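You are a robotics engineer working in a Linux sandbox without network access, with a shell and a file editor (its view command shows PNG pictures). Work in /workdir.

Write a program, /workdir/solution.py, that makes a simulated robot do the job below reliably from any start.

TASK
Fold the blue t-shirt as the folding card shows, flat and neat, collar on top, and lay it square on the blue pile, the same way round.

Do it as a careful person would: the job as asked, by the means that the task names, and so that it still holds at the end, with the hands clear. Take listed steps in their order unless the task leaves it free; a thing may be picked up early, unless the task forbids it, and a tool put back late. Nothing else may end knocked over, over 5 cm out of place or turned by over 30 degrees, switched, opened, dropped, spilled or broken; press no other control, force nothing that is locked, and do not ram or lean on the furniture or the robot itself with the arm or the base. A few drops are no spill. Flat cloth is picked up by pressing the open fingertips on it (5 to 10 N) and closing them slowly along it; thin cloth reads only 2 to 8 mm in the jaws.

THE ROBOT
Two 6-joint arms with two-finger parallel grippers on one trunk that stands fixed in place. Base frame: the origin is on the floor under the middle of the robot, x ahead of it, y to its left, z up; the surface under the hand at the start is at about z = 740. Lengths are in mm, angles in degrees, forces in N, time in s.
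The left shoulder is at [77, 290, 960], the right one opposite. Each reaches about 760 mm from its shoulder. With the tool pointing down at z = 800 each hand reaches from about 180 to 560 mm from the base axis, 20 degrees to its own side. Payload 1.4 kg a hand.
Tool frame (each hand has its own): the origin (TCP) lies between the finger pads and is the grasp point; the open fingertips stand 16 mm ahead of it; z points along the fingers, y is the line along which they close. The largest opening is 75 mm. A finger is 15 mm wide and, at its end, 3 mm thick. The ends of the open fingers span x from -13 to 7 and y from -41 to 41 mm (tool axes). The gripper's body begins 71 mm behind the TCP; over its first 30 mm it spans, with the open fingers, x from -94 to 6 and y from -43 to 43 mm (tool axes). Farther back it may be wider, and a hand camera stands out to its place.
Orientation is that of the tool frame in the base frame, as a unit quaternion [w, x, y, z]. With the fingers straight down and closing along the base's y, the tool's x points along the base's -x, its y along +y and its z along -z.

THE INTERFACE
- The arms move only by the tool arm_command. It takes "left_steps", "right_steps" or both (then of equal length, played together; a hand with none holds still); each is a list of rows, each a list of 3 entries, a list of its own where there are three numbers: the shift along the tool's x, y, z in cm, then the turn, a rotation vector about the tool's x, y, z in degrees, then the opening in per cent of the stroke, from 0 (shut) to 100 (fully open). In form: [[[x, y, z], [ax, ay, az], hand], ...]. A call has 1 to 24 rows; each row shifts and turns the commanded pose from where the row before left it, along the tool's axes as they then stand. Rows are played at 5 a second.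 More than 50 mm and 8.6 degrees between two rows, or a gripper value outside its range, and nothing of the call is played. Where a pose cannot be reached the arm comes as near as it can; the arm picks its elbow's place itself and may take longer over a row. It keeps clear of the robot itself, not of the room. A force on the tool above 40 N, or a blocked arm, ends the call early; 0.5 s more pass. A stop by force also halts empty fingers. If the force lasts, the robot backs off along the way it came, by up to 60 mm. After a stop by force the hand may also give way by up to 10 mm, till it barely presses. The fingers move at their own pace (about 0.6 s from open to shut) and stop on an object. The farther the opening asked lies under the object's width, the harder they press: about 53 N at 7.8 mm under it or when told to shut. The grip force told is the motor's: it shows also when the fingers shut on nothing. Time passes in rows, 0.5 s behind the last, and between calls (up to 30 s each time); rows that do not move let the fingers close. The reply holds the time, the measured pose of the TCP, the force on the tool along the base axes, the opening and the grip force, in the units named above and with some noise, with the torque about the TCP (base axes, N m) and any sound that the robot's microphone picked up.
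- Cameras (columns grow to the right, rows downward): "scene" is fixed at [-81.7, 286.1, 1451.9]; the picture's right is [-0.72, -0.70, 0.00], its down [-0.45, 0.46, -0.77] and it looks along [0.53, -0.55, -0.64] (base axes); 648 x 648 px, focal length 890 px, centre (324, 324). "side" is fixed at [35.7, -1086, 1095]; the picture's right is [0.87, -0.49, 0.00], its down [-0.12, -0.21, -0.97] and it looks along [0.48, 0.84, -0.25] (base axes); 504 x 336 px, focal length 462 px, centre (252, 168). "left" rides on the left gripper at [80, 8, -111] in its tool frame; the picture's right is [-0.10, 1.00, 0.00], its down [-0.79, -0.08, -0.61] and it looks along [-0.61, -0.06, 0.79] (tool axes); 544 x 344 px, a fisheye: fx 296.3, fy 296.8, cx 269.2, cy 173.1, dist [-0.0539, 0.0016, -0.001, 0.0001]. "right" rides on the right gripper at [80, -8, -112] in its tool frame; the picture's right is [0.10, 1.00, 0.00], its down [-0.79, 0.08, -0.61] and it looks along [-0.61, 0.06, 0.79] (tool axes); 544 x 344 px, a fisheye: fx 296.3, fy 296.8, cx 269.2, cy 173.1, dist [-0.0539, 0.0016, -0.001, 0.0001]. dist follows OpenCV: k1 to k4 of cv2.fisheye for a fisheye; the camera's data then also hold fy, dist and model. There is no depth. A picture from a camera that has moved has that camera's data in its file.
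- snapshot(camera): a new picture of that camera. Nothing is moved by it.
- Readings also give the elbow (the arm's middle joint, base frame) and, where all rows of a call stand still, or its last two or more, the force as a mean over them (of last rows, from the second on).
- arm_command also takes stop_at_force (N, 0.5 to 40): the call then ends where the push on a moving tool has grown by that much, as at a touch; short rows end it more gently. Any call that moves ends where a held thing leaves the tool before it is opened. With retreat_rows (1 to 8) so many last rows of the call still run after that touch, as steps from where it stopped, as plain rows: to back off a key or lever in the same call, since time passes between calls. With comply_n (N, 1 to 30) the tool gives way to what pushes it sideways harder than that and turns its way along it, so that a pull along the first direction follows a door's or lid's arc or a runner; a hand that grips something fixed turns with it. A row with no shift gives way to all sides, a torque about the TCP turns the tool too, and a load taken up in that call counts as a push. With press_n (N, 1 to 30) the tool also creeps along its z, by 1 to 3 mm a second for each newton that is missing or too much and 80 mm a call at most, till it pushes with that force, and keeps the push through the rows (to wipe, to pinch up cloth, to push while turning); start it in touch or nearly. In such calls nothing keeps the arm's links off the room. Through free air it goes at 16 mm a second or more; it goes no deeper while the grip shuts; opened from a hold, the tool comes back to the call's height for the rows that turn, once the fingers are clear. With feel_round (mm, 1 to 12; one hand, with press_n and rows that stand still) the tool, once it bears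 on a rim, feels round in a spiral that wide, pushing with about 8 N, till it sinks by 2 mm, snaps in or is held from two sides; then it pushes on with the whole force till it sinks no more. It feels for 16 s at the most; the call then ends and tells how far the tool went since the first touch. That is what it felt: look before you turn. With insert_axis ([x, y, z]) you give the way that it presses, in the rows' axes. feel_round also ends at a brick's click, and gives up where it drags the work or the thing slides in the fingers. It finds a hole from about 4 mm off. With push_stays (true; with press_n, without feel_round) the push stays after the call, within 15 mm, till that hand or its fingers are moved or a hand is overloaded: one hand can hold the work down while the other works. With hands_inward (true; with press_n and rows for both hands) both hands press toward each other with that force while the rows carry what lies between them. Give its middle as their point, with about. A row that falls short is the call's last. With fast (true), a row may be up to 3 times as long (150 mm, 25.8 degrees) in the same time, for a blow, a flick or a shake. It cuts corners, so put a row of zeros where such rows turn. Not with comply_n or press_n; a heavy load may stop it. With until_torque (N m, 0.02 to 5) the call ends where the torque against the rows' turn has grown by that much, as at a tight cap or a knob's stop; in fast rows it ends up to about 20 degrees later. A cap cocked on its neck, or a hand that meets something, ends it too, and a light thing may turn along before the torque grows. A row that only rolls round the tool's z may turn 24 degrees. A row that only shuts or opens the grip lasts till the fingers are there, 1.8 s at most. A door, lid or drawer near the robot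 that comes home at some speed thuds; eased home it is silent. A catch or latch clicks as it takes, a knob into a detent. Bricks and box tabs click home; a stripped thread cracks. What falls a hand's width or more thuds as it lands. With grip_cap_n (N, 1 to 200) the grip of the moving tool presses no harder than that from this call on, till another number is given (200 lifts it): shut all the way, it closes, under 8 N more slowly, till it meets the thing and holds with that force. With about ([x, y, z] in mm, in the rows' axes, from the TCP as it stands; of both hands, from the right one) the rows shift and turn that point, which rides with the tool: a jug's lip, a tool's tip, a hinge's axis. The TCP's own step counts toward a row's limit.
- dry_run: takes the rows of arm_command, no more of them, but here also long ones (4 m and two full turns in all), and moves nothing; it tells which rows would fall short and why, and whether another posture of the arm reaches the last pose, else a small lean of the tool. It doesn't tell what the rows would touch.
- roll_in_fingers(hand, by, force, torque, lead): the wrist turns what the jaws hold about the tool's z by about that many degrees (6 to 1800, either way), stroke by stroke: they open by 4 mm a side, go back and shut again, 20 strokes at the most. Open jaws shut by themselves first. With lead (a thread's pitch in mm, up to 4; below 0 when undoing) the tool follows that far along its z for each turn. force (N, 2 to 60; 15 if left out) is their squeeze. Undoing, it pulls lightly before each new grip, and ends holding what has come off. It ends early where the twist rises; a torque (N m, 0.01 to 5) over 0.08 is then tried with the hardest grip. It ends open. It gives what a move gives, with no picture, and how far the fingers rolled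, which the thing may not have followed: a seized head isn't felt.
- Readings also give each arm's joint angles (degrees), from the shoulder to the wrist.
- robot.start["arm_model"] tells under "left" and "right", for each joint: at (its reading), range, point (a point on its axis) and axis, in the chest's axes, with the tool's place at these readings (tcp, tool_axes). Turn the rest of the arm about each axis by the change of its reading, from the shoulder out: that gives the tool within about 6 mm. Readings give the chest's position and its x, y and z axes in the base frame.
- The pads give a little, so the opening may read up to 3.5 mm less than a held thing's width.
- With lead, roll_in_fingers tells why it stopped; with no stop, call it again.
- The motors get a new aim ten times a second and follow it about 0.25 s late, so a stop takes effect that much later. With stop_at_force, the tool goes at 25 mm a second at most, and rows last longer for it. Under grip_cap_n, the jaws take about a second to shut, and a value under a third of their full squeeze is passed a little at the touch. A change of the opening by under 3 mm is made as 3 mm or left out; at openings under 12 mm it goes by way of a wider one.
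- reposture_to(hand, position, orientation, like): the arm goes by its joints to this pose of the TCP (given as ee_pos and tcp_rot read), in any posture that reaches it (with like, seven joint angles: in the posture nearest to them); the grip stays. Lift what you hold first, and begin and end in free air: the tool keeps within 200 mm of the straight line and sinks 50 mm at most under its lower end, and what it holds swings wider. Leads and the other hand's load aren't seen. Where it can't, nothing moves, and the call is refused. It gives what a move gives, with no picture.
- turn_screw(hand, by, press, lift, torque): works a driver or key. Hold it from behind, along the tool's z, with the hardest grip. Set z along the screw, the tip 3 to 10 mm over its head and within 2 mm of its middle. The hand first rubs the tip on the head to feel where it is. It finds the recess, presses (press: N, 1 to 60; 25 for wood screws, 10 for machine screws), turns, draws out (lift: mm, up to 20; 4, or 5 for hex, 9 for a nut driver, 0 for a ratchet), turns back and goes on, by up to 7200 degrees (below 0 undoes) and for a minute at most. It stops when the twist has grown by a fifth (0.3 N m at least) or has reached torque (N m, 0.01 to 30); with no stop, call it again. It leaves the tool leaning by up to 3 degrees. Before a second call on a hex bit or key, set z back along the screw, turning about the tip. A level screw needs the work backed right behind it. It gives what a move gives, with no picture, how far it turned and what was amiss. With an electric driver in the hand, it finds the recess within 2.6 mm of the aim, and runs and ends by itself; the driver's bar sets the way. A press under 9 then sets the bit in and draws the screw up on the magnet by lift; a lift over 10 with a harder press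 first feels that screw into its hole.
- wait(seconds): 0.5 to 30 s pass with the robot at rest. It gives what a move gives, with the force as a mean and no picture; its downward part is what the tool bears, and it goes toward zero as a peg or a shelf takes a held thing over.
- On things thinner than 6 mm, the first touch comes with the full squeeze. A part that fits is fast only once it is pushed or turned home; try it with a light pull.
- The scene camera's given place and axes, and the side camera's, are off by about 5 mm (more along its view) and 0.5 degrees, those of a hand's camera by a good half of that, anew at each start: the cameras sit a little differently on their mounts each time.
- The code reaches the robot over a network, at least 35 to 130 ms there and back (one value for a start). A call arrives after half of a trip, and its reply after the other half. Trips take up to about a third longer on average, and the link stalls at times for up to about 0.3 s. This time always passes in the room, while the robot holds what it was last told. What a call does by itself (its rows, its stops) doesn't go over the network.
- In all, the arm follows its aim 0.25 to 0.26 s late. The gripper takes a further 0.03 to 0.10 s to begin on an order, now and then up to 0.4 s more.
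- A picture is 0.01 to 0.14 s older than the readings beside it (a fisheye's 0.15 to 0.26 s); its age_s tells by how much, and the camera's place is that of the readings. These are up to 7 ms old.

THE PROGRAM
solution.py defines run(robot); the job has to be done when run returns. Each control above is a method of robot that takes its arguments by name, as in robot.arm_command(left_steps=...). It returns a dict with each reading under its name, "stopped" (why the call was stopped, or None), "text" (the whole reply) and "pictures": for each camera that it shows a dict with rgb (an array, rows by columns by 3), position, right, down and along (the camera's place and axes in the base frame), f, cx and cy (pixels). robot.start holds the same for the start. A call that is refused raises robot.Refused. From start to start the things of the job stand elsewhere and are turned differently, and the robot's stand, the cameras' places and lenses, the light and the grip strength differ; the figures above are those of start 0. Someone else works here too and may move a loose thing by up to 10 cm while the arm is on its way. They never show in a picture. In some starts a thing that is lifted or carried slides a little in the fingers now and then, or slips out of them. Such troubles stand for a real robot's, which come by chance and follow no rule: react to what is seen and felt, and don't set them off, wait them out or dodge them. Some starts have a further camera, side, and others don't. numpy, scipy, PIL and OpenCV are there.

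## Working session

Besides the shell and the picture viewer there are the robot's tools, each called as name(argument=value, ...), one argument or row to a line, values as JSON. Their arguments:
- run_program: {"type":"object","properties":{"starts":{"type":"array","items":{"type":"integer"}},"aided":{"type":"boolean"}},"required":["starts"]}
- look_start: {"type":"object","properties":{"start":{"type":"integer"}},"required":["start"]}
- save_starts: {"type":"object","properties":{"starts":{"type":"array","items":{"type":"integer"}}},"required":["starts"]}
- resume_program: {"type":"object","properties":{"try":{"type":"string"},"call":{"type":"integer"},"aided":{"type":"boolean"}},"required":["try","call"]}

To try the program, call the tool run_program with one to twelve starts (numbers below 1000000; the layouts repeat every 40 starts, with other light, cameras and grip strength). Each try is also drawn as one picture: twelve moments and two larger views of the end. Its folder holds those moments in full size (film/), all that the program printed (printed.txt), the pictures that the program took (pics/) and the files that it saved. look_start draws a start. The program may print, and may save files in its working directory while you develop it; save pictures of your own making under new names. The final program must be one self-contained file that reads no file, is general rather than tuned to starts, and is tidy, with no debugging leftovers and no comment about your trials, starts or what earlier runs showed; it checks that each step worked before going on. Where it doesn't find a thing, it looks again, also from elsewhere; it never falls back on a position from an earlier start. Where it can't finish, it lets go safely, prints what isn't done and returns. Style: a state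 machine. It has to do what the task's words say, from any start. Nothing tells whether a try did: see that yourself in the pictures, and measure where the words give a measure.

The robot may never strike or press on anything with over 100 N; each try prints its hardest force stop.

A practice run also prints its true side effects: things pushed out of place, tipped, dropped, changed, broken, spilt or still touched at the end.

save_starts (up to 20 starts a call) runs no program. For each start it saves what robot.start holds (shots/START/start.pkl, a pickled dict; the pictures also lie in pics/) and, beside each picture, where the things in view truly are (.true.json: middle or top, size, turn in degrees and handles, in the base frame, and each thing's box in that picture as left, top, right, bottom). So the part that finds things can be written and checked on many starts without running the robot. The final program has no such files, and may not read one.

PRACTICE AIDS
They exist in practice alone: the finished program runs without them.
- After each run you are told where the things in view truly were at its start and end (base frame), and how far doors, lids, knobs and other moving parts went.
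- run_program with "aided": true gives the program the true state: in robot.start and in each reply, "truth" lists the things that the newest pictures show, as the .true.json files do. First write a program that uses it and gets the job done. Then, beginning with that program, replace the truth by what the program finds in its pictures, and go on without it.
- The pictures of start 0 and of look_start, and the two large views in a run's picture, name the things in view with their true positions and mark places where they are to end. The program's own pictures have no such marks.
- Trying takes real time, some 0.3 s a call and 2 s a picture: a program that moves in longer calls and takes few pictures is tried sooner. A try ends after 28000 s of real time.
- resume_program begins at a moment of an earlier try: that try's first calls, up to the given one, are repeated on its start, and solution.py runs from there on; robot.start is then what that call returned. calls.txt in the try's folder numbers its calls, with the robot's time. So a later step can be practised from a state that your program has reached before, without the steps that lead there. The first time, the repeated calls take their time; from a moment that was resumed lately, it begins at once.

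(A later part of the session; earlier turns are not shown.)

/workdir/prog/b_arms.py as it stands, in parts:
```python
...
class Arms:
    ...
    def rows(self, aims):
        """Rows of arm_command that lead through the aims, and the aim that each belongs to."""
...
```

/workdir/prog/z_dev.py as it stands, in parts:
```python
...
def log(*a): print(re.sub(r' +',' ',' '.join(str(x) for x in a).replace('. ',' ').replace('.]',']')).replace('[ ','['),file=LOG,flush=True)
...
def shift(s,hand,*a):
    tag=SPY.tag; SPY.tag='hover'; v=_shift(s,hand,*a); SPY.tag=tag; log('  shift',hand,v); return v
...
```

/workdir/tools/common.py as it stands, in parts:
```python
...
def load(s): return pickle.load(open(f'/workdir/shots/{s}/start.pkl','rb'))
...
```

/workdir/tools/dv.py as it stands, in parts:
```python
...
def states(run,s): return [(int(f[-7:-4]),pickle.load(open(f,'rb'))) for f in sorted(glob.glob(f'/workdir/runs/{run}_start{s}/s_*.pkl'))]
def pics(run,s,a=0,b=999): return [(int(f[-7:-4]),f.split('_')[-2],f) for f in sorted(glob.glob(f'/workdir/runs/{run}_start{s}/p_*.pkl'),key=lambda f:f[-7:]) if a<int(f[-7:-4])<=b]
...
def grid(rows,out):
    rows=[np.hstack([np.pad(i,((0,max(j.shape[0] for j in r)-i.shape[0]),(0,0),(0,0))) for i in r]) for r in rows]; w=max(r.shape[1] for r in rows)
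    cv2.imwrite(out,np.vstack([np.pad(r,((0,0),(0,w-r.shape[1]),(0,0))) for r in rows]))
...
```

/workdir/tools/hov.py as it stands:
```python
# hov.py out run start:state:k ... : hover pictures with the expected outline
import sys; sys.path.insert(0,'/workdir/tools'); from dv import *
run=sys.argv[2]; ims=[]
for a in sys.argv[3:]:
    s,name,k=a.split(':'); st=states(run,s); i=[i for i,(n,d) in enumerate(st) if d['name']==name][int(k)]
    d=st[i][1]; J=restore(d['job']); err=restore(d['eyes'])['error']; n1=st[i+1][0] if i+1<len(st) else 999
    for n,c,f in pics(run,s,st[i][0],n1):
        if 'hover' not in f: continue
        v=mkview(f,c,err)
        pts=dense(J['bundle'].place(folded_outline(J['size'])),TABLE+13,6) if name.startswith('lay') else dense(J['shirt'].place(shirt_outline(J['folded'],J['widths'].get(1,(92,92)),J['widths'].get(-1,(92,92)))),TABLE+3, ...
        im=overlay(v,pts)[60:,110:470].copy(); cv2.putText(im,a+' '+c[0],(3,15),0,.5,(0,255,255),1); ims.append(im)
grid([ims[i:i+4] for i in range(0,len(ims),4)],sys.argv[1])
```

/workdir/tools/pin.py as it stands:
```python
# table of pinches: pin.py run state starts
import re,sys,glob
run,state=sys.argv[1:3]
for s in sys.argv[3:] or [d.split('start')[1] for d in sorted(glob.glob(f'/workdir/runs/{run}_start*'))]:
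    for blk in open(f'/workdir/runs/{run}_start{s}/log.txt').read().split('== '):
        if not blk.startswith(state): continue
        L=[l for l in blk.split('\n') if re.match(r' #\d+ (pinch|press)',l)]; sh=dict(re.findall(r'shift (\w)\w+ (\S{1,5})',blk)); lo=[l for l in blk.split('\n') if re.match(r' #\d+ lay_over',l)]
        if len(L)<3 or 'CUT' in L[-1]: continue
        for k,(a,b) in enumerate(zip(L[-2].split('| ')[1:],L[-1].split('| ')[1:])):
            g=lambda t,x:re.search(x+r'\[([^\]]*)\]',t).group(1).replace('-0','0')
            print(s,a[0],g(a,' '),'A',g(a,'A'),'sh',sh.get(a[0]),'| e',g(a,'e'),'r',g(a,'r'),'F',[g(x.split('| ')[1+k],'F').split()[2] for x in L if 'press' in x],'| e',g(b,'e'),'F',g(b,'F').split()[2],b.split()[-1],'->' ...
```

```bash
cd /workdir && for s in 4 17 23 28 34 38; do echo "-- $s"; awk '/^==/{st=$2} /^ !/{l=$0; getline n; while(n ~ /^ !/) getline n; print st, substr(l,1,7) substr(l,index(l,"(row")?index(l,"(row"):8,75), "@", substr(n,1,125)}' runs/019_start$s/log.txt | head -4; done; python3 tools/pin.py 019 lay | cut -c1-170; grep -c "shift.*None" runs/019_start*/log.txt | tr '\n' ' '
```

```text
-- 4
fold_hem  ! left(row 1: the arm would meet the robot's body; short by 4.0 mm and 1.0 degree @  #58 pinch t92 | r [263 -24 762] A[100 30 0] e[2 1 1] r[1 -0 -0] F[0 0 2] g36.1 | l [231 132 761] A[-81 24 0] e[-3 -4 -1] r[1
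fold_hem  ! left(row 2: the arm would meet the robot's body; short by 25.0 mm and 0.0 degre @  #70 pinch t114 | r [268 -25 774] A[101 30 0] e[-2 -1 -3] r[1 -0 0] F[0 1 1] g75.0 | l [238 133 773] A[-79 25 -2] e[-3 0 24] 
fold_hem  ! left(row 1: the arm would meet the robot's body; short by 23.0 mm and 2.0 degre @  #74 pinch t116 | r [264 -25 762] A[101 30 0] e[2 1 -0] r[1 -0 -0] F[-0 1 2] g36.1 | l [229 131 761] A[-79 25 -2] e[-1 1 -4] 
-- 17
fold_hem  ! left(row 2: the arm would meet the robot's body; short by 25.0 mm and 0.0 degre @  #31 pinch t52 | r [227 -29 774] A[90 30 0] e[-0 -0 -4] r[0 -0 -0] F[-0 -0 2] g75.0 | l [226 99 774] A[-90 30 0] e[-1 2 24] r
fold_hem  ! left(row 1: the arm would meet the robot's body; short by 29.0 mm and 3.0 degre @  #35 pinch t55 | r [221 -30 762] A[90 30 2] e[-2 -4 -4] r[1 -0 1] F[-0 0 2] g43.9 | l [221 98 762] A[-91 30 -2] e[-2 2 -5] r[
-- 23
fold_hem  ! righ(row 13: the arm would meet the robot's body; short by 9.0 mm and 5.0 degre @  #32 travel t53 | r [204 -10 824] A[94 32 6] e[7 -17 22] r[-17 -6 -2] F[1 0 2] g74.5 | l [213 121 824] A[-93 32 -2] e[2 4 8] 
fold_hem  ! righ(row 1: the arm would meet the robot's body; short by 19.0 mm and 8.0 degre @  #35 pinch t55 | r [204 -10 774] A[97 34 9] e[7 -17 72] r[-21 -7 -5] F[1 0 2] g74.5 | l [213 121 774] A[-96 34 -4] e[2 3 45] 
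fold_hem  ! left(row 1: the arm would meet the robot's body; short by 25.0 mm and 1.0 degre @  #41 pinch t59 | r [209 -10 762] A[93 32 8] e[-6 -7 42] r[-9 -4 -1] F[0 0 1] g43.5 | l [227 120 762] A[-93 32 -2] e[-4 -1 -1]
fold_hem  ! righ(row 1: the arm would meet the robot's body; short by 36.0 mm and 4.0 degre @  #44 press t62 | r [209 -10 750] A[93 32 8] e[-6 -7 54] r[-9 -4 -1] F[-0 0 2] g43.5 | l [227 120 750] A[-93 32 -2] e[-8 4 -2]
-- 28
fold_hem  ! left(row 1: the arm would meet the robot's body; short by 5.0 mm and 0.0 degree @  #43 pinch t68 | r [233 -69 774] A[93 30 0] e[-2 -4 -2] r[1 -1 0] F[-2 2 1] g74.8 | l [226 63 774] A[-89 30 0] e[1 -1 -6] r[-
fold_hem  ! left(row 2: the arm would meet the robot's body; short by 4.0 mm and 3.0 degree @  #47 pinch t70 | r [232 -69 762] A[93 30 0] e[1 1 -0] r[1 -0 -0] F[0 -1 2] g35.6 | l [220 62 762] A[-90 30 -2] e[-3 2 -2] r[1
lay_on_pile  ! stopped in row 4 (left hand): the force on the tool passed its limit at 40 N (t @  #115 press t172 | r [484 -110 749] A[90 27 1] e[0 0 0] r[0 0 0] F[-1 -0 2] g40.0 | l [488 43 749] A[-92 34 -2] e[0 0 0] r[0 
-- 34
fold_hem  ! left(row 1: the arm would meet the robot's body; short by 8.0 mm and 1.0 degree @  #33 pinch t53 | r [223 2 774] A[91 30 0] e[1 1 31] r[1 0 -1] F[-2 1 1] g74.6 | l [221 141 774] A[-91 30 -2] e[1 1 30] r[0 -0
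fold_hem  ! left(row 1: the arm would meet the robot's body; short by 31.0 mm and 4.0 degre @  #37 pinch t56 | r [233 2 762] A[91 30 0] e[1 1 -3] r[1 0 0] F[-1 0 3] g43.7 | l [228 141 762] A[-89 30 0] e[-3 0 -3] r[0 -0 
lay_on_pile  ! stopped in row 4 (right hand): the force on the tool passed its limit at 40 N ( @  #87 press t133 | r [482 -136 749] A[78 28 1] e[0 0 0] r[0 0 0] F[0 -0 4] g43.7 | l [503 17 749] A[-103 34 -1] e[0 0 0] r[0 0
-- 38
fold_hem  ! left(row 1: the arm would meet the robot's body; short by 11.0 mm and 0.0 degre @  #33 pinch t54 | r [220 3 774] A[92 30 2] e[-0 -1 28] r[1 -0 -0] F[-0 0 2] g75.0 | l [212 146 775] A[-95 37 -6] e[-0 1 34] r[
fold_hem  ! left(row 1: the arm would meet the robot's body; short by 38.0 mm and 1.0 degre @  #37 pinch t57 | r [218 3 762] A[92 30 2] e[-0 -2 -5] r[1 -0 0] F[-0 0 2] g36.0 | l [213 146 763] A[-95 37 -6] e[-0 -2 -3] r[
lay_on_pile  ! righ(row 1: the arm can't take that pose from this posture; short by 0.0 mm and @  #92 lay_on_pile t155 | r [220 -504 902] A[75 -12 12] e[10 -8 -2] r[1 0 -1] F[1 1 -1] g36.0 | l [184 -261 902] A[-89 38 -16] 
0 r 501 -109 753 A 88 28 0 sh -2.48 | e -2 -1 -6 r 1 -1 1 F ['7', '9'] | e -1 -1 -4 F 8 g8.1 -> 
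0 l 493 45 754 A -92 34 0 sh 11.24 | e -4 2 -8 r 0 -1 -2 F ['7', '9'] | e -1 1 -8 F 7 g8.3 -> 
23 r 518 -89 753 A 92 28 0 sh 1.557 | e -1 1 -4 r 2 0 1 F ['11', '10'] | e 13 3 -2 F 5 g2.0 -> 
23 l 527 51 754 A -88 34 0 sh -11.3 | e -5 0 -3 r -1 0 -1 F ['6', '9'] | e 4 0 -1 F 8 g4.6 -> 
23 r 510 -90 753 A 91 28 0 sh 1.036 | e -6 -2 -7 r 2 0 1 F ['7', '11'] | e 7 -2 -7 F 7 g4.3 -> 
23 l 515 59 754 A -89 34 0 sh -8.35 | e -10 2 -8 r -1 0 -2 F ['5', '12'] | e -1 1 -5 F 7 g7.0 -> 
25 r 500 -82 753 A 95 28 0 sh 1.934 | e -4 -1 -4 r 1 0 1 F ['8', '8'] | e 0 1 -2 F 7 g6.5 -> 
25 l 476 54 754 A -85 34 0 sh 13.86 | e -4 3 -8 r 1 -1 -2 F ['7', '11'] | e 0 1 -6 F 4 g7.2 -> 
28 r 507 -105 753 A 90 28 0 sh -1.68 | e -2 0 -4 r 1 0 1 F ['8'] | e 6 0 -2 F 5 g0.0 -> 
28 l 500 42 754 A -90 34 0 sh 5.490 | e -2 1 -4 r -1 0 -1 F ['8'] | e 9 0 -3 F 6 g6.2 -> 
28 r 488 -108 753 A 89 28 0 sh 4.294 | e -6 -3 -6 r 1 -1 1 F ['8', '10'] | e 2 -3 -5 F 10 g6.9 -> 
28 l 495 39 754 A -91 34 0 sh 0.434 | e -6 0 -6 r -1 -1 -1 F ['9', '11'] | e 4 0 -4 F 8 g6.2 -> 
34 r 516 -111 753 A 86 28 0 sh -16.7 | e -5 -1 -5 r 1 0 1 F ['9', '9'] | e 3 -1 -3 F 8 g7.1 -> 
34 l 507 34 754 A -94 34 0 sh 1.473 | e -4 1 -5 r -1 0 -1 F ['8', '11'] | e 6 -2 -2 F 7 g3.5 -> 
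38 r 490 -118 753 A 90 28 0 sh 3.962 | e -3 -1 -7 r 1 0 1 F ['8'] | e 2 0 -6 F 8 g8.1 -> 
38 l 503 36 754 A -90 34 0 sh -8.83 | e -8 -1 -4 r -1 0 -1 F ['8'] | e -5 -2 -1 F 6 g6.0 -> 
4 r 487 -105 753 A 89 28 0 sh 7.915 | e -8 -3 -9 r 1 -1 2 F ['8'] | e -1 -2 -12 F 2 g4.6 -> 
4 l 484 50 754 A -91 34 0 sh 14.04 | e -4 2 -6 r -1 0 -2 F ['9'] | e 9 -2 -3 F 5 g6.7 -> 
7 r 486 -84 753 A 95 28 0 sh 15.55 | e -3 -4 -5 r 0 -1 1 F ['7', '9'] | e 0 -3 -4 F 8 g6.8 -> 
7 l 485 57 754 A -85 34 0 sh 5.557 | e -6 1 -7 r 0 -1 -2 F ['7', '10'] | e -2 0 -6 F 7 g4.6 -> 
runs/019_start0/log.txt:0 runs/019_start17/log.txt:5 runs/019_start23/log.txt:0 runs/019_start24/log.txt:0 runs/019_start25/log.txt:0 runs/019_start28/log.txt:0 runs/019_start29/log.txt:5 runs/019_start3/log.txt:0 runs/019_start34/log.txt:0 runs/019_start38/log.txt:0 runs/019_start4/log.txt:0 runs/019_start7/log.txt:0 
```

```bash
cd /workdir && CROP=.2,.8,.2,1 python3 tools/pv.py v/a.png 250 019 "0 25 28 7/38 4 34 23" hang inspect_pile_scene inspect_pile_right
```

```text
(no output)
```

View /workdir/v/a.png

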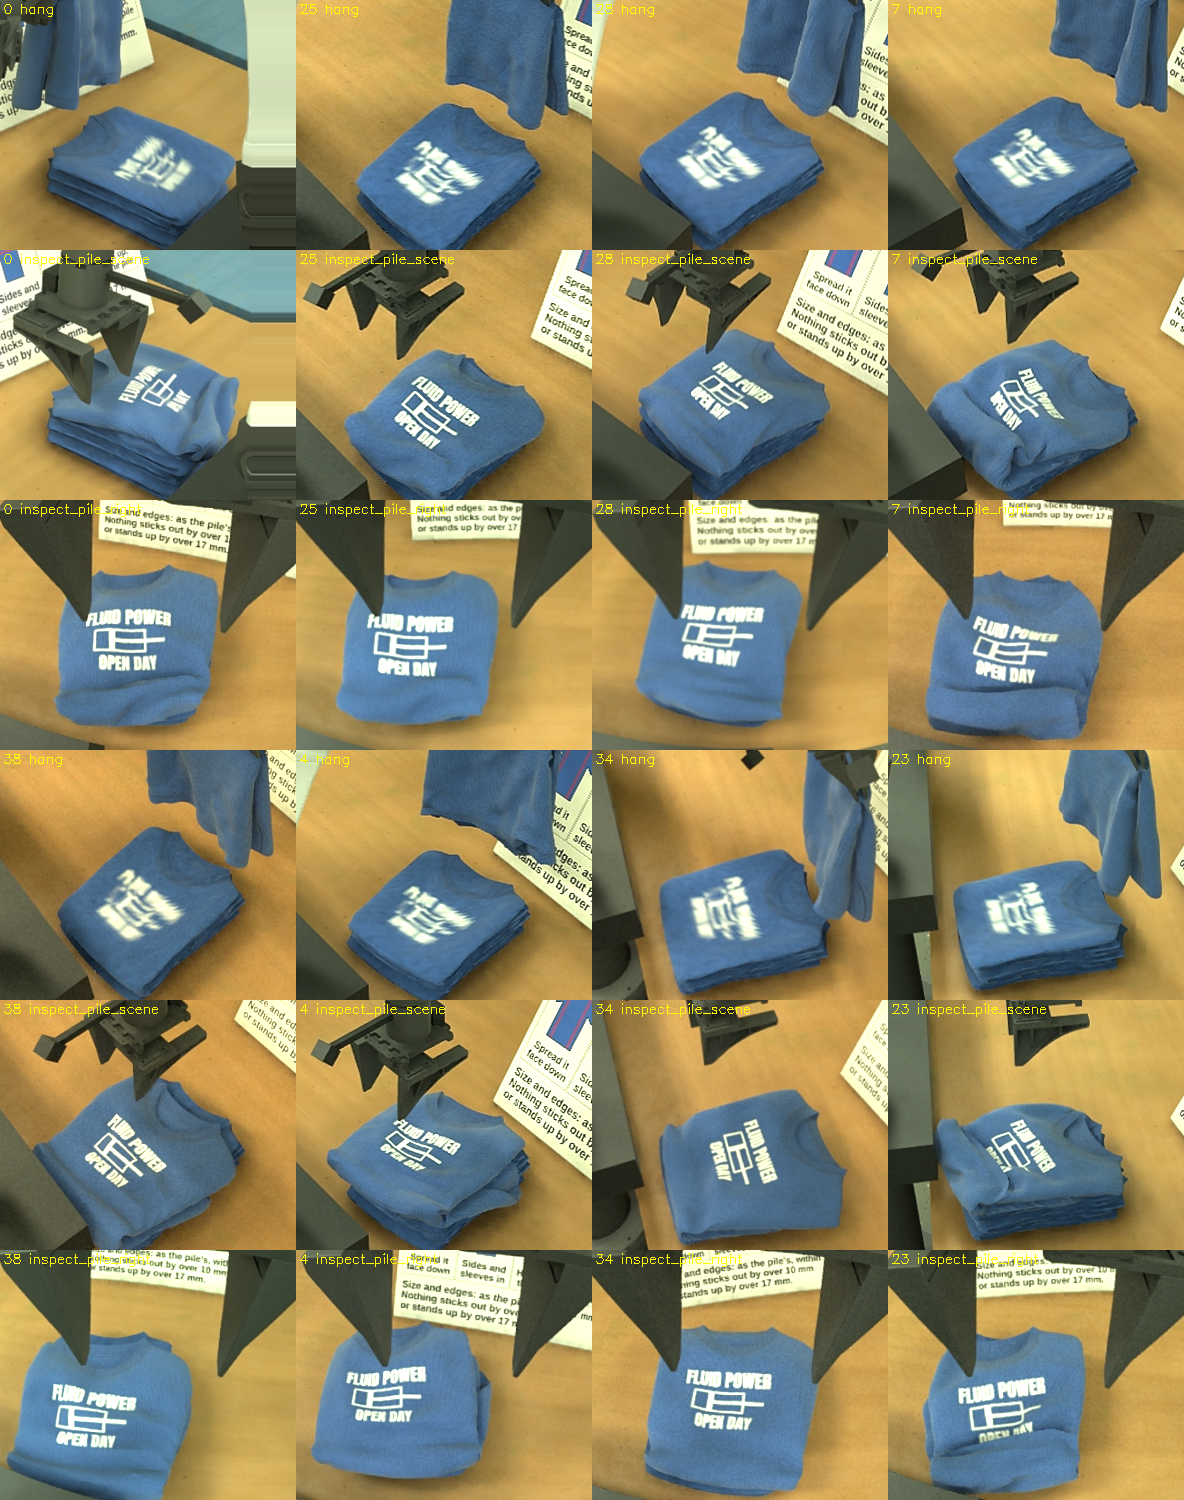

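```bash
cd /workdir && for s in 0 25 28 7 38 4 34 23; do echo "-- $s $(head -1 runs/019_start$s/log.txt | cut -c9-)"; L=runs/019_start$s/log.txt; (grep ' shirt \[' $L | tail -1 | sed 's/array//g;s/.*) {/{/' ; grep 'T inspect_bundle' $L | sed -n '1p;$p'; grep -E 'T (hang|lay|FINAL)|tips' $L | tail -5) | sed 's/, / /g;s/inspect_//;s/array//g;s/\] \[/|/g;s/[][]//g'; done
```

```text
-- 0 1 0
{1: (94.5 90.5) -1: (84.2 98.2)} None
 T bundle own 84 -17 13|76 41 31|-4 -34 15|35 39 11 neck 100 4 3 corners -103 -94|90 -97|91 95|-113 95 top 45
 T bundle own 91 -16 5|90 40 16|5 -34 14|41 42 10 neck 106 5 3 corners 95 96|-108 89|-96 -95|97 -96 top 37
 T hang own 114 31 82|96 -75 44|114 9 87|128 -5 111 neck 165 28 54 corners 88 -81|147 -92|164 77|61 86 top 277
 tips (123. 73. 248) (129. -77. 246)
 T lay own 37 16 7|76 -101 -7|41 -16 5|34 -14 15 neck 98 3 2 corners -89 -88|86 -118|77 101|-108 70 top 46
 tips (-89. 70. 25) (-91. -84. 18)
 T FINAL own 38 16 6|76 -99 -9|41 -16 5|35 -14 15 neck 99 2 2 corners -95 -88|87 -119|77 100|-118 68 top 40
-- 25 0 0
{1: (88.3 93.6) -1: (81.7 92.4)} None
 T bundle own 65 -50 31|74 58 31|22 -48 10|19 20 18 neck 99 -5 3 corners -100 -93|94 -97|84 94|-107 83 top 50
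 T bundle own 72 -50 29|89 60 27|24 -42 10|21 24 16 neck 102 -1 3 corners 90 99|-100 91|-98 -84|96 -92 top 40
 T hang own 99 51 78|109 -61 46|103 19 85|116 -24 122 neck 149 18 46 corners 88 -77|140 -93|127 95|62 64 top 263
 tips (115. 71. 239) (117. -68. 245)
 T lay own 31 42 2|63 -69 16|50 2 14|19 -26 12 neck 85 3 2 corners -95 -90|78 -106|72 93|-93 79 top 47
 tips (-99. 63. 29) (-96. -75. 21)
 T FINAL own 30 41 2|65 -68 16|51 2 13|20 -25 12 neck 85 4 2 corners -115 -89|79 -105|72 93|-123 73 top 40
-- 28 0 1
{1: (86.3 89.9) -1: (94.2 94.4)} None
 T bundle own 72 -55 28|44 60 22|16 -42 16|17 42 11 neck 102 5 3 corners -106 -88|90 -94|96 94|-103 89 top 50
 T bundle own 76 -64 26|48 57 21|18 -51 17|19 39 10 neck 101 -3 3 corners -97 94|-106 -92|85 -102|97 87 top 44
 T hang own 103 43 69|104 -45 63|127 30 101|139 -23 98 neck 146 3 41 corners 140 -96|118 89|66 68|69 -69 top 269
 tips (115. 69. 258) (122. -79. 248)
 T lay own 82 57 8|58 -53 6|45 18 17|60 -28 5 neck 107 -9 2 corners 93 -100|95 102|-91 77|-85 -95 top 40
 tips (-87. 60. 28) (-86. -81. 20)
 T FINAL own 82 57 7|58 -53 6|46 17 17|60 -28 4 neck 108 -10 2 corners 93 -100|96 101|-102 80|-105 -95 top 41
-- 7 1 2
{1: (90  86.7) -1: (90.5 90.4)} None
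 T bundle own 59 -60 32|63 52 40|18 -52 11|14 6 16 neck 98 -14 3 corners 89 -105|93 78|-113 84|-117 -95 top 49
 T bundle own 73 -51 30|85 59 32|28 -40 11|25 17 17 neck 109 -1 3 corners 97 96|-102 94|-105 -84|100 -90 top 45
 T hang own 98 76 85|109 -61 74|111 31 108|125 -9 99 neck 148 1 42 corners 81 -71|138 -98|147 101|83 90 top 271
 tips (125. 80. 260) (125. -69. 253)
 T lay own -2 58 5|-15 -83 11|-20 10 3|30 -2 2 neck 81 -24 2 corners -111 -92|55 -112|84 87|-127 88 top 40
 tips (-93. 77. 25) (-95. -70. 22)
 T FINAL own -2 59 4|-14 -84 11|-19 11 3|30 -1 2 neck 81 -23 2 corners -133 -88|56 -110|84 88|-134 94 top 49
-- 38 0 2
{1: (96.9 96.9) -1: (96.1 90.5)} None
 T bundle own 76 -59 23|71 70 23|25 -41 14|19 43 8 neck 100 -4 3 corners -106 -100|86 -100|89 96|-113 91 top 46
 T bundle own 87 -53 22|79 68 22|32 -38 12|22 44 6 neck 103 -5 3 corners 94 94|-105 91|-105 -98|88 -101 top 39
 T hang own 115 65 52|94 -74 60|123 23 82|133 -28 111 neck 142 15 32 corners 78 -82|136 -101|143 99|96 99 top 255
 tips (120. 85. 253) (127. -73. 236)
 T lay own 32 64 5|-3 -103 -6|6 2 6|-9 -16 17 neck 72 2 2 corners -123 -80|48 -116|68 92|-117 99 top 38
 tips (-95. 71. 36) (-100. -81. 15)
 T FINAL own 31 67 3|-3 -102 -5|6 2 6|-9 -16 17 neck 71 4 2 corners -143 -81|48 -113|67 95|-128 99 top 41
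-- 4 0 3
{1: (108.6 87.1) -1: (110.5 89.6)} None
 T bundle own 79 -73 34|72 87 33|1 -44 13|10 45 15 neck 98 -10 3 corners -104 -96|86 -100|94 82|-110 102 top 43
 T bundle own 101 -71 23|85 87 25|16 -48 10|20 41 12 neck 109 -12 3 corners 88 101|-99 92|-90 -104|98 -103 top 39
 T hang own 99 81 53|101 -110 82|119 20 102|125 -25 116 neck 138 17 33 corners 78 -111|136 -86|128 113|78 100 top 261
 tips (123. 86. 249) (128. -75. 242)
 T lay own 74 106 -19|35 -113 -41|35 24 5|27 -11 10 neck 102 30 2 corners -102 -89|91 -82|80 125|-107 102 top 35
 tips (-104. 82. 27) (-98. -76. 21)
 T FINAL own 73 105 -21|35 -114 -41|35 24 5|28 -9 11 neck 102 31 2 corners -103 -88|91 -80|80 124|-117 104 top 39
-- 34 2 3
{1: (91.7 91.4) -1: (95.3 92.2)} None
 T bundle own 64 -58 35|74 44 30|27 -54 10|26 26 15 neck 105 -3 3 corners -104 -101|95 -101|97 87|-108 86 top 46
 T bundle own 75 -35 24|61 56 27|28 -45 10|26 42 10 neck 104 2 3 corners -117 93|-107 -91|92 -96|98 94 top 44
 T hang own 142 29 81|106 -81 61|116 2 70|132 -22 107 neck 162 12 40 corners 145 -108|194 69|130 72|75 -88 top 263
 tips (123. 68. 255) (133. -85. 256)
 T lay own 83 34 4|57 -95 9|81 -25 6|55 -41 18 neck 119 -11 -4 corners 92 -136|107 90|-85 73|-98 -102 top 35
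 tips (-90. 57. 38) (-92. -97. 19)
 T FINAL own 82 34 2|60 -95 7|82 -24 3|58 -41 17 neck 120 -9 -5 corners 96 -134|107 91|-92 72|-103 -103 top 31
-- 23 2 1
{1: (82.8 92.5) -1: (95.4 76.3)} None
 T bundle own 66 -49 27|66 60 22|27 -67 13|15 40 14 neck 107 1 3 corners 98 -87|105 83|-100 86|-104 -90 top 47
 T bundle own 62 -50 22|57 64 22|15 -66 15|4 42 13 neck 97 1 3 corners 96 83|-111 91|-115 -86|87 -86 top 39
 T hang own 70 65 92|87 -59 59|95 37 90|138 -44 136 neck 129 12 45 corners 78 -76|149 -86|114 88|61 92 top 278
 tips (107. 82. 257) (123. -65. 244)
 T lay own -16 68 2|36 -71 14|24 15 1|13 -48 21 neck 88 12 2 corners -93 -97|87 -108|91 68|-118 70 top 52
 tips (-94. 64. 38) (-85. -83. 17)
 T FINAL own -16 69 2|37 -71 14|24 15 1|14 -48 19 neck 87 12 2 corners -109 -96|87 -107|90 69|-130 65 top 53
```

```bash
cd /workdir && grep -B4 -A1 "stopped in row" runs/019_start28/log.txt runs/019_start34/log.txt | cut -d- -f2- | cut -c1-190; cat > tools/t19.py <<'EOF'
# t19.py out run state:k:cam ... -- starts : the picture of that camera in the k-th such state
import sys; sys.path.insert(0,'/workdir/tools'); from dv import *
run=sys.argv[2]; i=sys.argv.index('--'); rows=[]; H=int(os.environ.get('H',230)); x0,x1,y0,y1=[int(x) for x in os.environ.get('BOX','120,460,70,344').split(',')]
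for group in ' '.join(sys.argv[i+1:]).split('/'):
  for a in sys.argv[3:i]:
    name,k,cam=a.split(':'); ims=[]
    for s in group.split():
        st=states(run,s); idx=[j for j,(n,d) in enumerate(st) if d['name']==name]
        try:
            j=idx[int(k)]; f=[f for n,c,f in pics(run,s,st[j][0],st[j+1][0] if j+1<len(st) else 999) if c==cam][0]
            im=pickle.load(open(f,'rb'))['rgb'][::-1,::-1,::-1]; im=im[y0:y1,x0:x1] if cam=='left' else im[y0:y1,544-x1:544-x0]
        except IndexError: im=np.zeros((y1-y0,x1-x0,3),np.uint8)+1
        im=cv2.resize(np.ascontiguousarray(im),(H*(x1-x0)//(y1-y0),H),interpolation=cv2.INTER_AREA).astype(np.float32); im=np.clip(im*min(2.5,210/np.percentile(im.max(2),85)),0,255).astype(np.uint8)
        cv2.putText(im,s+' '+open(f'runs/{run}_start{s}/log.txt').readline().strip()[8:],(3,15),0,.45,(0,255,255),1); ims.append(im)
    rows.append(ims)
grid(rows,sys.argv[1])
EOF
BOX=230,530,110,344 H=220 python3 tools/t19.py v/a1.png 019 inspect_bundle:0:left inspect_bundle:3:left -- 25 28 38 4 0/7 29 17 23 34; python3 tools/hov.py v/a2.png 019 17:lay_on_pile:0 29:lay_on_pile:0 28:lay_on_pile:0; python3 -c "
import cv2,numpy as np
a,b=cv2.imread('v/a1.png'),cv2.imread('v/a2.png'); w=max(a.shape[1],b.shape[1]); cv2.imwrite('v/a.png',np.vstack([np.pad(x,((0,0),(0,w-x.shape[1]),(0,0))) for x in(a,b)]))"
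```

```text
 #111 pinch t169 | r [495 -107 789] A[89 28 0] e[-2 0 -1] r[1 -0 0] F[1 0 1] g75.0 | l [498 41 790] A[-91 34 0] e[-3 1 -5] r[-1 -0 -1] F[1 0 2] g75.0 
 shift left 6.6048456210439115
 shift right 6.824107070142335
 #114 pinch t170 | r [488 -107 777] A[89 28 0] e[3 0 0] r[1 -0 -1] F[-1 -1 1] g40.0 | l [491 41 778] A[-91 34 0] e[3 0 -2] r[-1 0 -0] F[0 -1 1] g40.0 
runs/019_start28/log.txt: ! stopped in row 4 (left hand): the force on the tool passed its limit at 40 N (the readings are from after the stop); the commanded pose is now the measured one
 #115 press t172 | r [484 -110 749] A[90 27 1] e[0 0 0] r[0 0 0] F[-1 -0 2] g40.0 | l [488 43 749] A[-92 34 -2] e[0 0 0] r[0 0 0] F[0 2 4] g40.0 CUT
-
 #83 pinch t130 | r [478 -134 789] A[77 28 0] e[-0 -3 -13] r[1 -0 1] F[1 -1 1] g74.6 | l [511 12 790] A[-101 36 0] e[1 -4 -2] r[-1 1 1] F[-7 3 1] g74.9 
 shift left 1.8864715640498715
 shift right -7.95892469036091
 #86 pinch t132 | r [485 -136 777] A[77 28 0] e[3 2 -6] r[1 -0 -0] F[-1 0 2] g43.7 | l [509 12 778] A[-102 35 0] e[-0 -1 2] r[-1 1 1] F[-7 3 0] g43.9 
runs/019_start34/log.txt: ! stopped in row 4 (right hand): the force on the tool passed its limit at 40 N (the readings are from after the stop); the commanded pose is now the measured one
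 #87 press t133 | r [482 -136 749] A[78 28 1] e[0 0 0] r[0 0 0] F[0 -0 4] g43.7 | l [503 17 749] A[-103 34 -1] e[0 0 0] r[0 0 0] F[2 -1 2] g44.0 CUT
```

View /workdir/v/a.png

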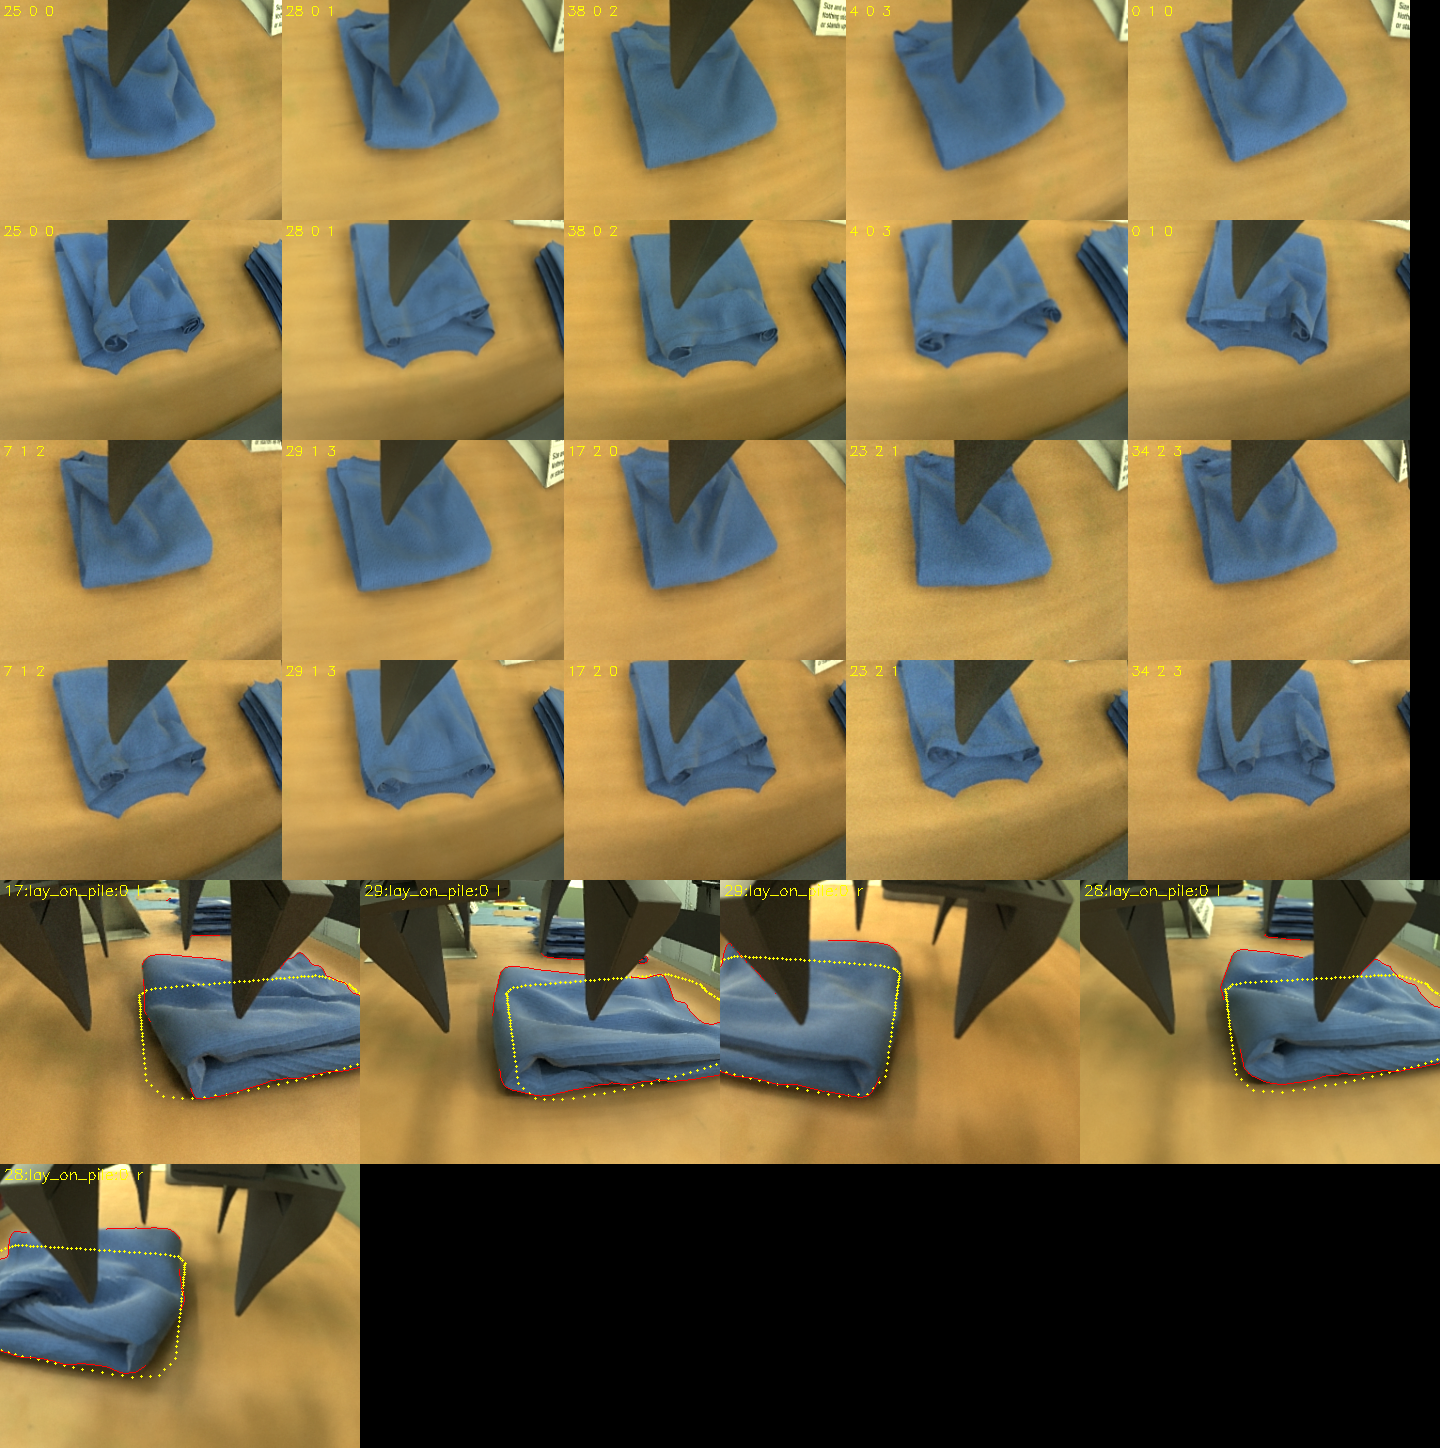

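```bash
cd /workdir && for r in 018 019; do for s in 7 34 0 17 24 25 29 38 3 23 28 4; do L=runs/${r}_start$s/log.txt; n=$(grep -n -m1 -E '^== (fold_hem|tuck)' $L | cut -d: -f1); echo "$r $s $( [ $r = 018 ] && head -1 $L | awk '{print $3}' || echo 76) $(grep -m1 ' shirt \[' $L | awk '{print $2,$3,$4}') -> $(head -$n $L | grep ' shirt \[' | tail -1 | sed 's/(1, -1)//;s/array//g;s/None//;s/ shirt//') $(head -$n $L | grep 'T inspect_shirt' | tail -1 | sed 's/.*own//;s/corners.*//;s/, / /g')" | sed 's/\.[0-9]\b//g;s/\] \[/|/g;s/[][(){}]//g;s/  */ /g'; done; done; sed -n 2,13p src/e6.py | cut -c1-250
```

```text
018 7 85 222 68 -3 -> 226 72 -3 1: 93 , 89, -1: 87, 88 9 -88 11|3 64 8|345 -59 21|349 24 18 neck 428 -11 3 
018 34 85 202 71 -0 -> 226 75 1 1: 99, 89, -1: 99, 88 8 -83 9|6 60 9|352 -56 20|341 29 19 neck 435 -10 3 
018 0 65 241 -42 9 -> 256 -42 11 1: 71, 90, -1: 66 , 92 11 -51 7|2 27 8|351 -46 14|362 54 19 neck 424 5 3 
018 17 65 209 42 -0 -> 228 42 -0 1: 80, 87, -1: 88, 96 6 -62 8|4 32 8|359 -61 16|361 41 8 neck 430 5 3 
018 24 65 203 -1 4 -> 208 1 4 1: 80, 91, -1: 71., 87 10 -8 8|11 43 8|362 -56 13|364 37 19 neck 432 -7 3 
018 25 65 218 61 -1 -> 232 49 -1 1: 102, 108, -1: 48 , 75 65 -106 4|5 58 8|352 -46 18|361 41 18 neck 428 -4 3 
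018 29 65 235 33 3 -> 241 34 2 1: 66, 87, -1: 67, 97 15 -45 7|14 55 8|362 -57 18|370 43 17 neck 431 7 3 
018 38 65 188 77 3 -> 193 76 3 1: 75 , 94, -1: 72, 84 8 -46 8|14 61 8|366 -57 15|360 42 16 neck 431 1 3 
018 3 50 193 36 1 -> 214 60 -2 1: 74, 90, -1: 85, 90 12 -5 16|57 114 3|383 -46 18|357 29 14 neck 433 -10 3 
018 23 50 199 67 -5 -> 228 100 -9 1: 70 , 65, -1: 102 , 100 58 -132 62 -144 3|61 107 3|376 -75 25|358 11 20 neck 430 -15 3 
018 28 50 197 2 2 -> 212 26 -2 1: 86, 84, -1: 79, 94 16 -65 7|60 118 4|378 -71 15|367 55 10 neck 429 -1 3 
018 4 50 224 30 13 -> 232 53 9 1: 80, 81, -1: 86, 95 34 -117 8|43 129 3|359 -42 14|371 -5 18 neck 416 9 3 
019 7 76 222 68 -3 -> 240 76 -1 1: 90 , 86, -1: 90, 90 3 -75 8|0 55 9|356 -54 13|344 2 17 neck 427 -14 3 
019 34 76 201 71 -0 -> 213 72 1 1: 91, 91, -1: 95, 92 10 -76 8|12 48 8|362 -56 18|359 23 21 neck 435 -6 3 
019 0 76 241 -42 9 -> 248 -37 9 1: 94, 90, -1: 84, 98 7 -17 19|-4 68 9|332 -41 17|365 33 14 neck 426 0 3 
019 17 76 209 42 -0 -> 218 36 0 1: 85, 89, -1: 90, 89 3 -64 8|7 44 8|350 -60 21|350 42 18 neck 429 6 3 
019 24 76 204 -0 5 -> 205 -6 5 1: 76, 86 , -1: 82, 84 0 -42 9|12 57 7|345 -70 23|351 37 17 neck 430 -3 3 
019 25 76 217 60 -> 225 64 0 1: 88, 93, -1: 81, 92 9 -62 7|8 69 9|361 -50 12|354 17 20 neck 431 -6 3 
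019 29 76 234 33 3 -> 236 33 3 1: 93, 96 , -1: 97, 91 2 -66 9|7 85 10|360 -28 16|347 60 7 neck 431 9 3 
019 38 76 189 77 3 -> 194 74 3 1: 96, 96, -1: 96, 90 0 -52 9|4 84 9|354 -39 14|348 46 11 neck 427 -2 3 
019 3 76 195 39 1 -> 199 43 -0 1: 83, 97, -1: 80, 89 9 -53 8|9 62 7|359 -52 17|356 41 17 neck 430 -11 3 
019 23 76 200 68 -> 200 61 -4 1: 84, 87, -1: 96, 80 7 -70 8|35 61 6|366 -69 21|348 35 17 neck 439 -4 3 
019 28 76 197 2 2 -> 207 -0 2 1: 86, 89, -1: 94, 94 7 -84 10|17 65 6|353 -47 20|352 37 16 neck 433 2 3 
019 4 76 224 29 13 -> 229 54 10 1: 102, 88, -1: 108, 89 -5 -74 8|-7 88 9|340 -41 15|330 46 18 neck 415 8 3 
def hem(b,F,sg,P):
    h=HAND[sg]; transit(b,{OTHER[h]:PARK[OTHER[h]]})
    g=dict(at=(P['hu'],sg*166.5),inw=-sg*F.v,yaw=F.ang+sg*P['hyaw'],w=P['hw'],ins=P['hins'],shift=P['hshift'],side=sg*P['hside'])
    H=pinch(b,F,{h:g},P); off=H[h]['off']
    T=mirror(H[h]['anchor'],F(0,sg*P['hv'])+off,F(P['apex'],sg*167)+off)-sg*F.v*P['hover']
    carry(b,H,{h:(T+UP*10,(F.ang+sg*25,0,0))},.85,REL,7)
def sleeve(b,F,sg,P):
    h=HAND[sg]
    g=dict(at=(P['su'],sg*(209+(P['su']-251)*.52)),inw=-sg*F.v,yaw=F.ang+sg*10,w=32,ins=20,shift=1)
    H=pinch(b,F,{h:g},dict(P,pics=0)); off=H[h]['off']
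    T=mirror(H[h]['anchor']-off,F(0,sg*90),F(400,sg*90))
    carry(b,H,{h:(T+UP*13,(F.ang-sg*10,0,0))},.85,REL,12,False)
```

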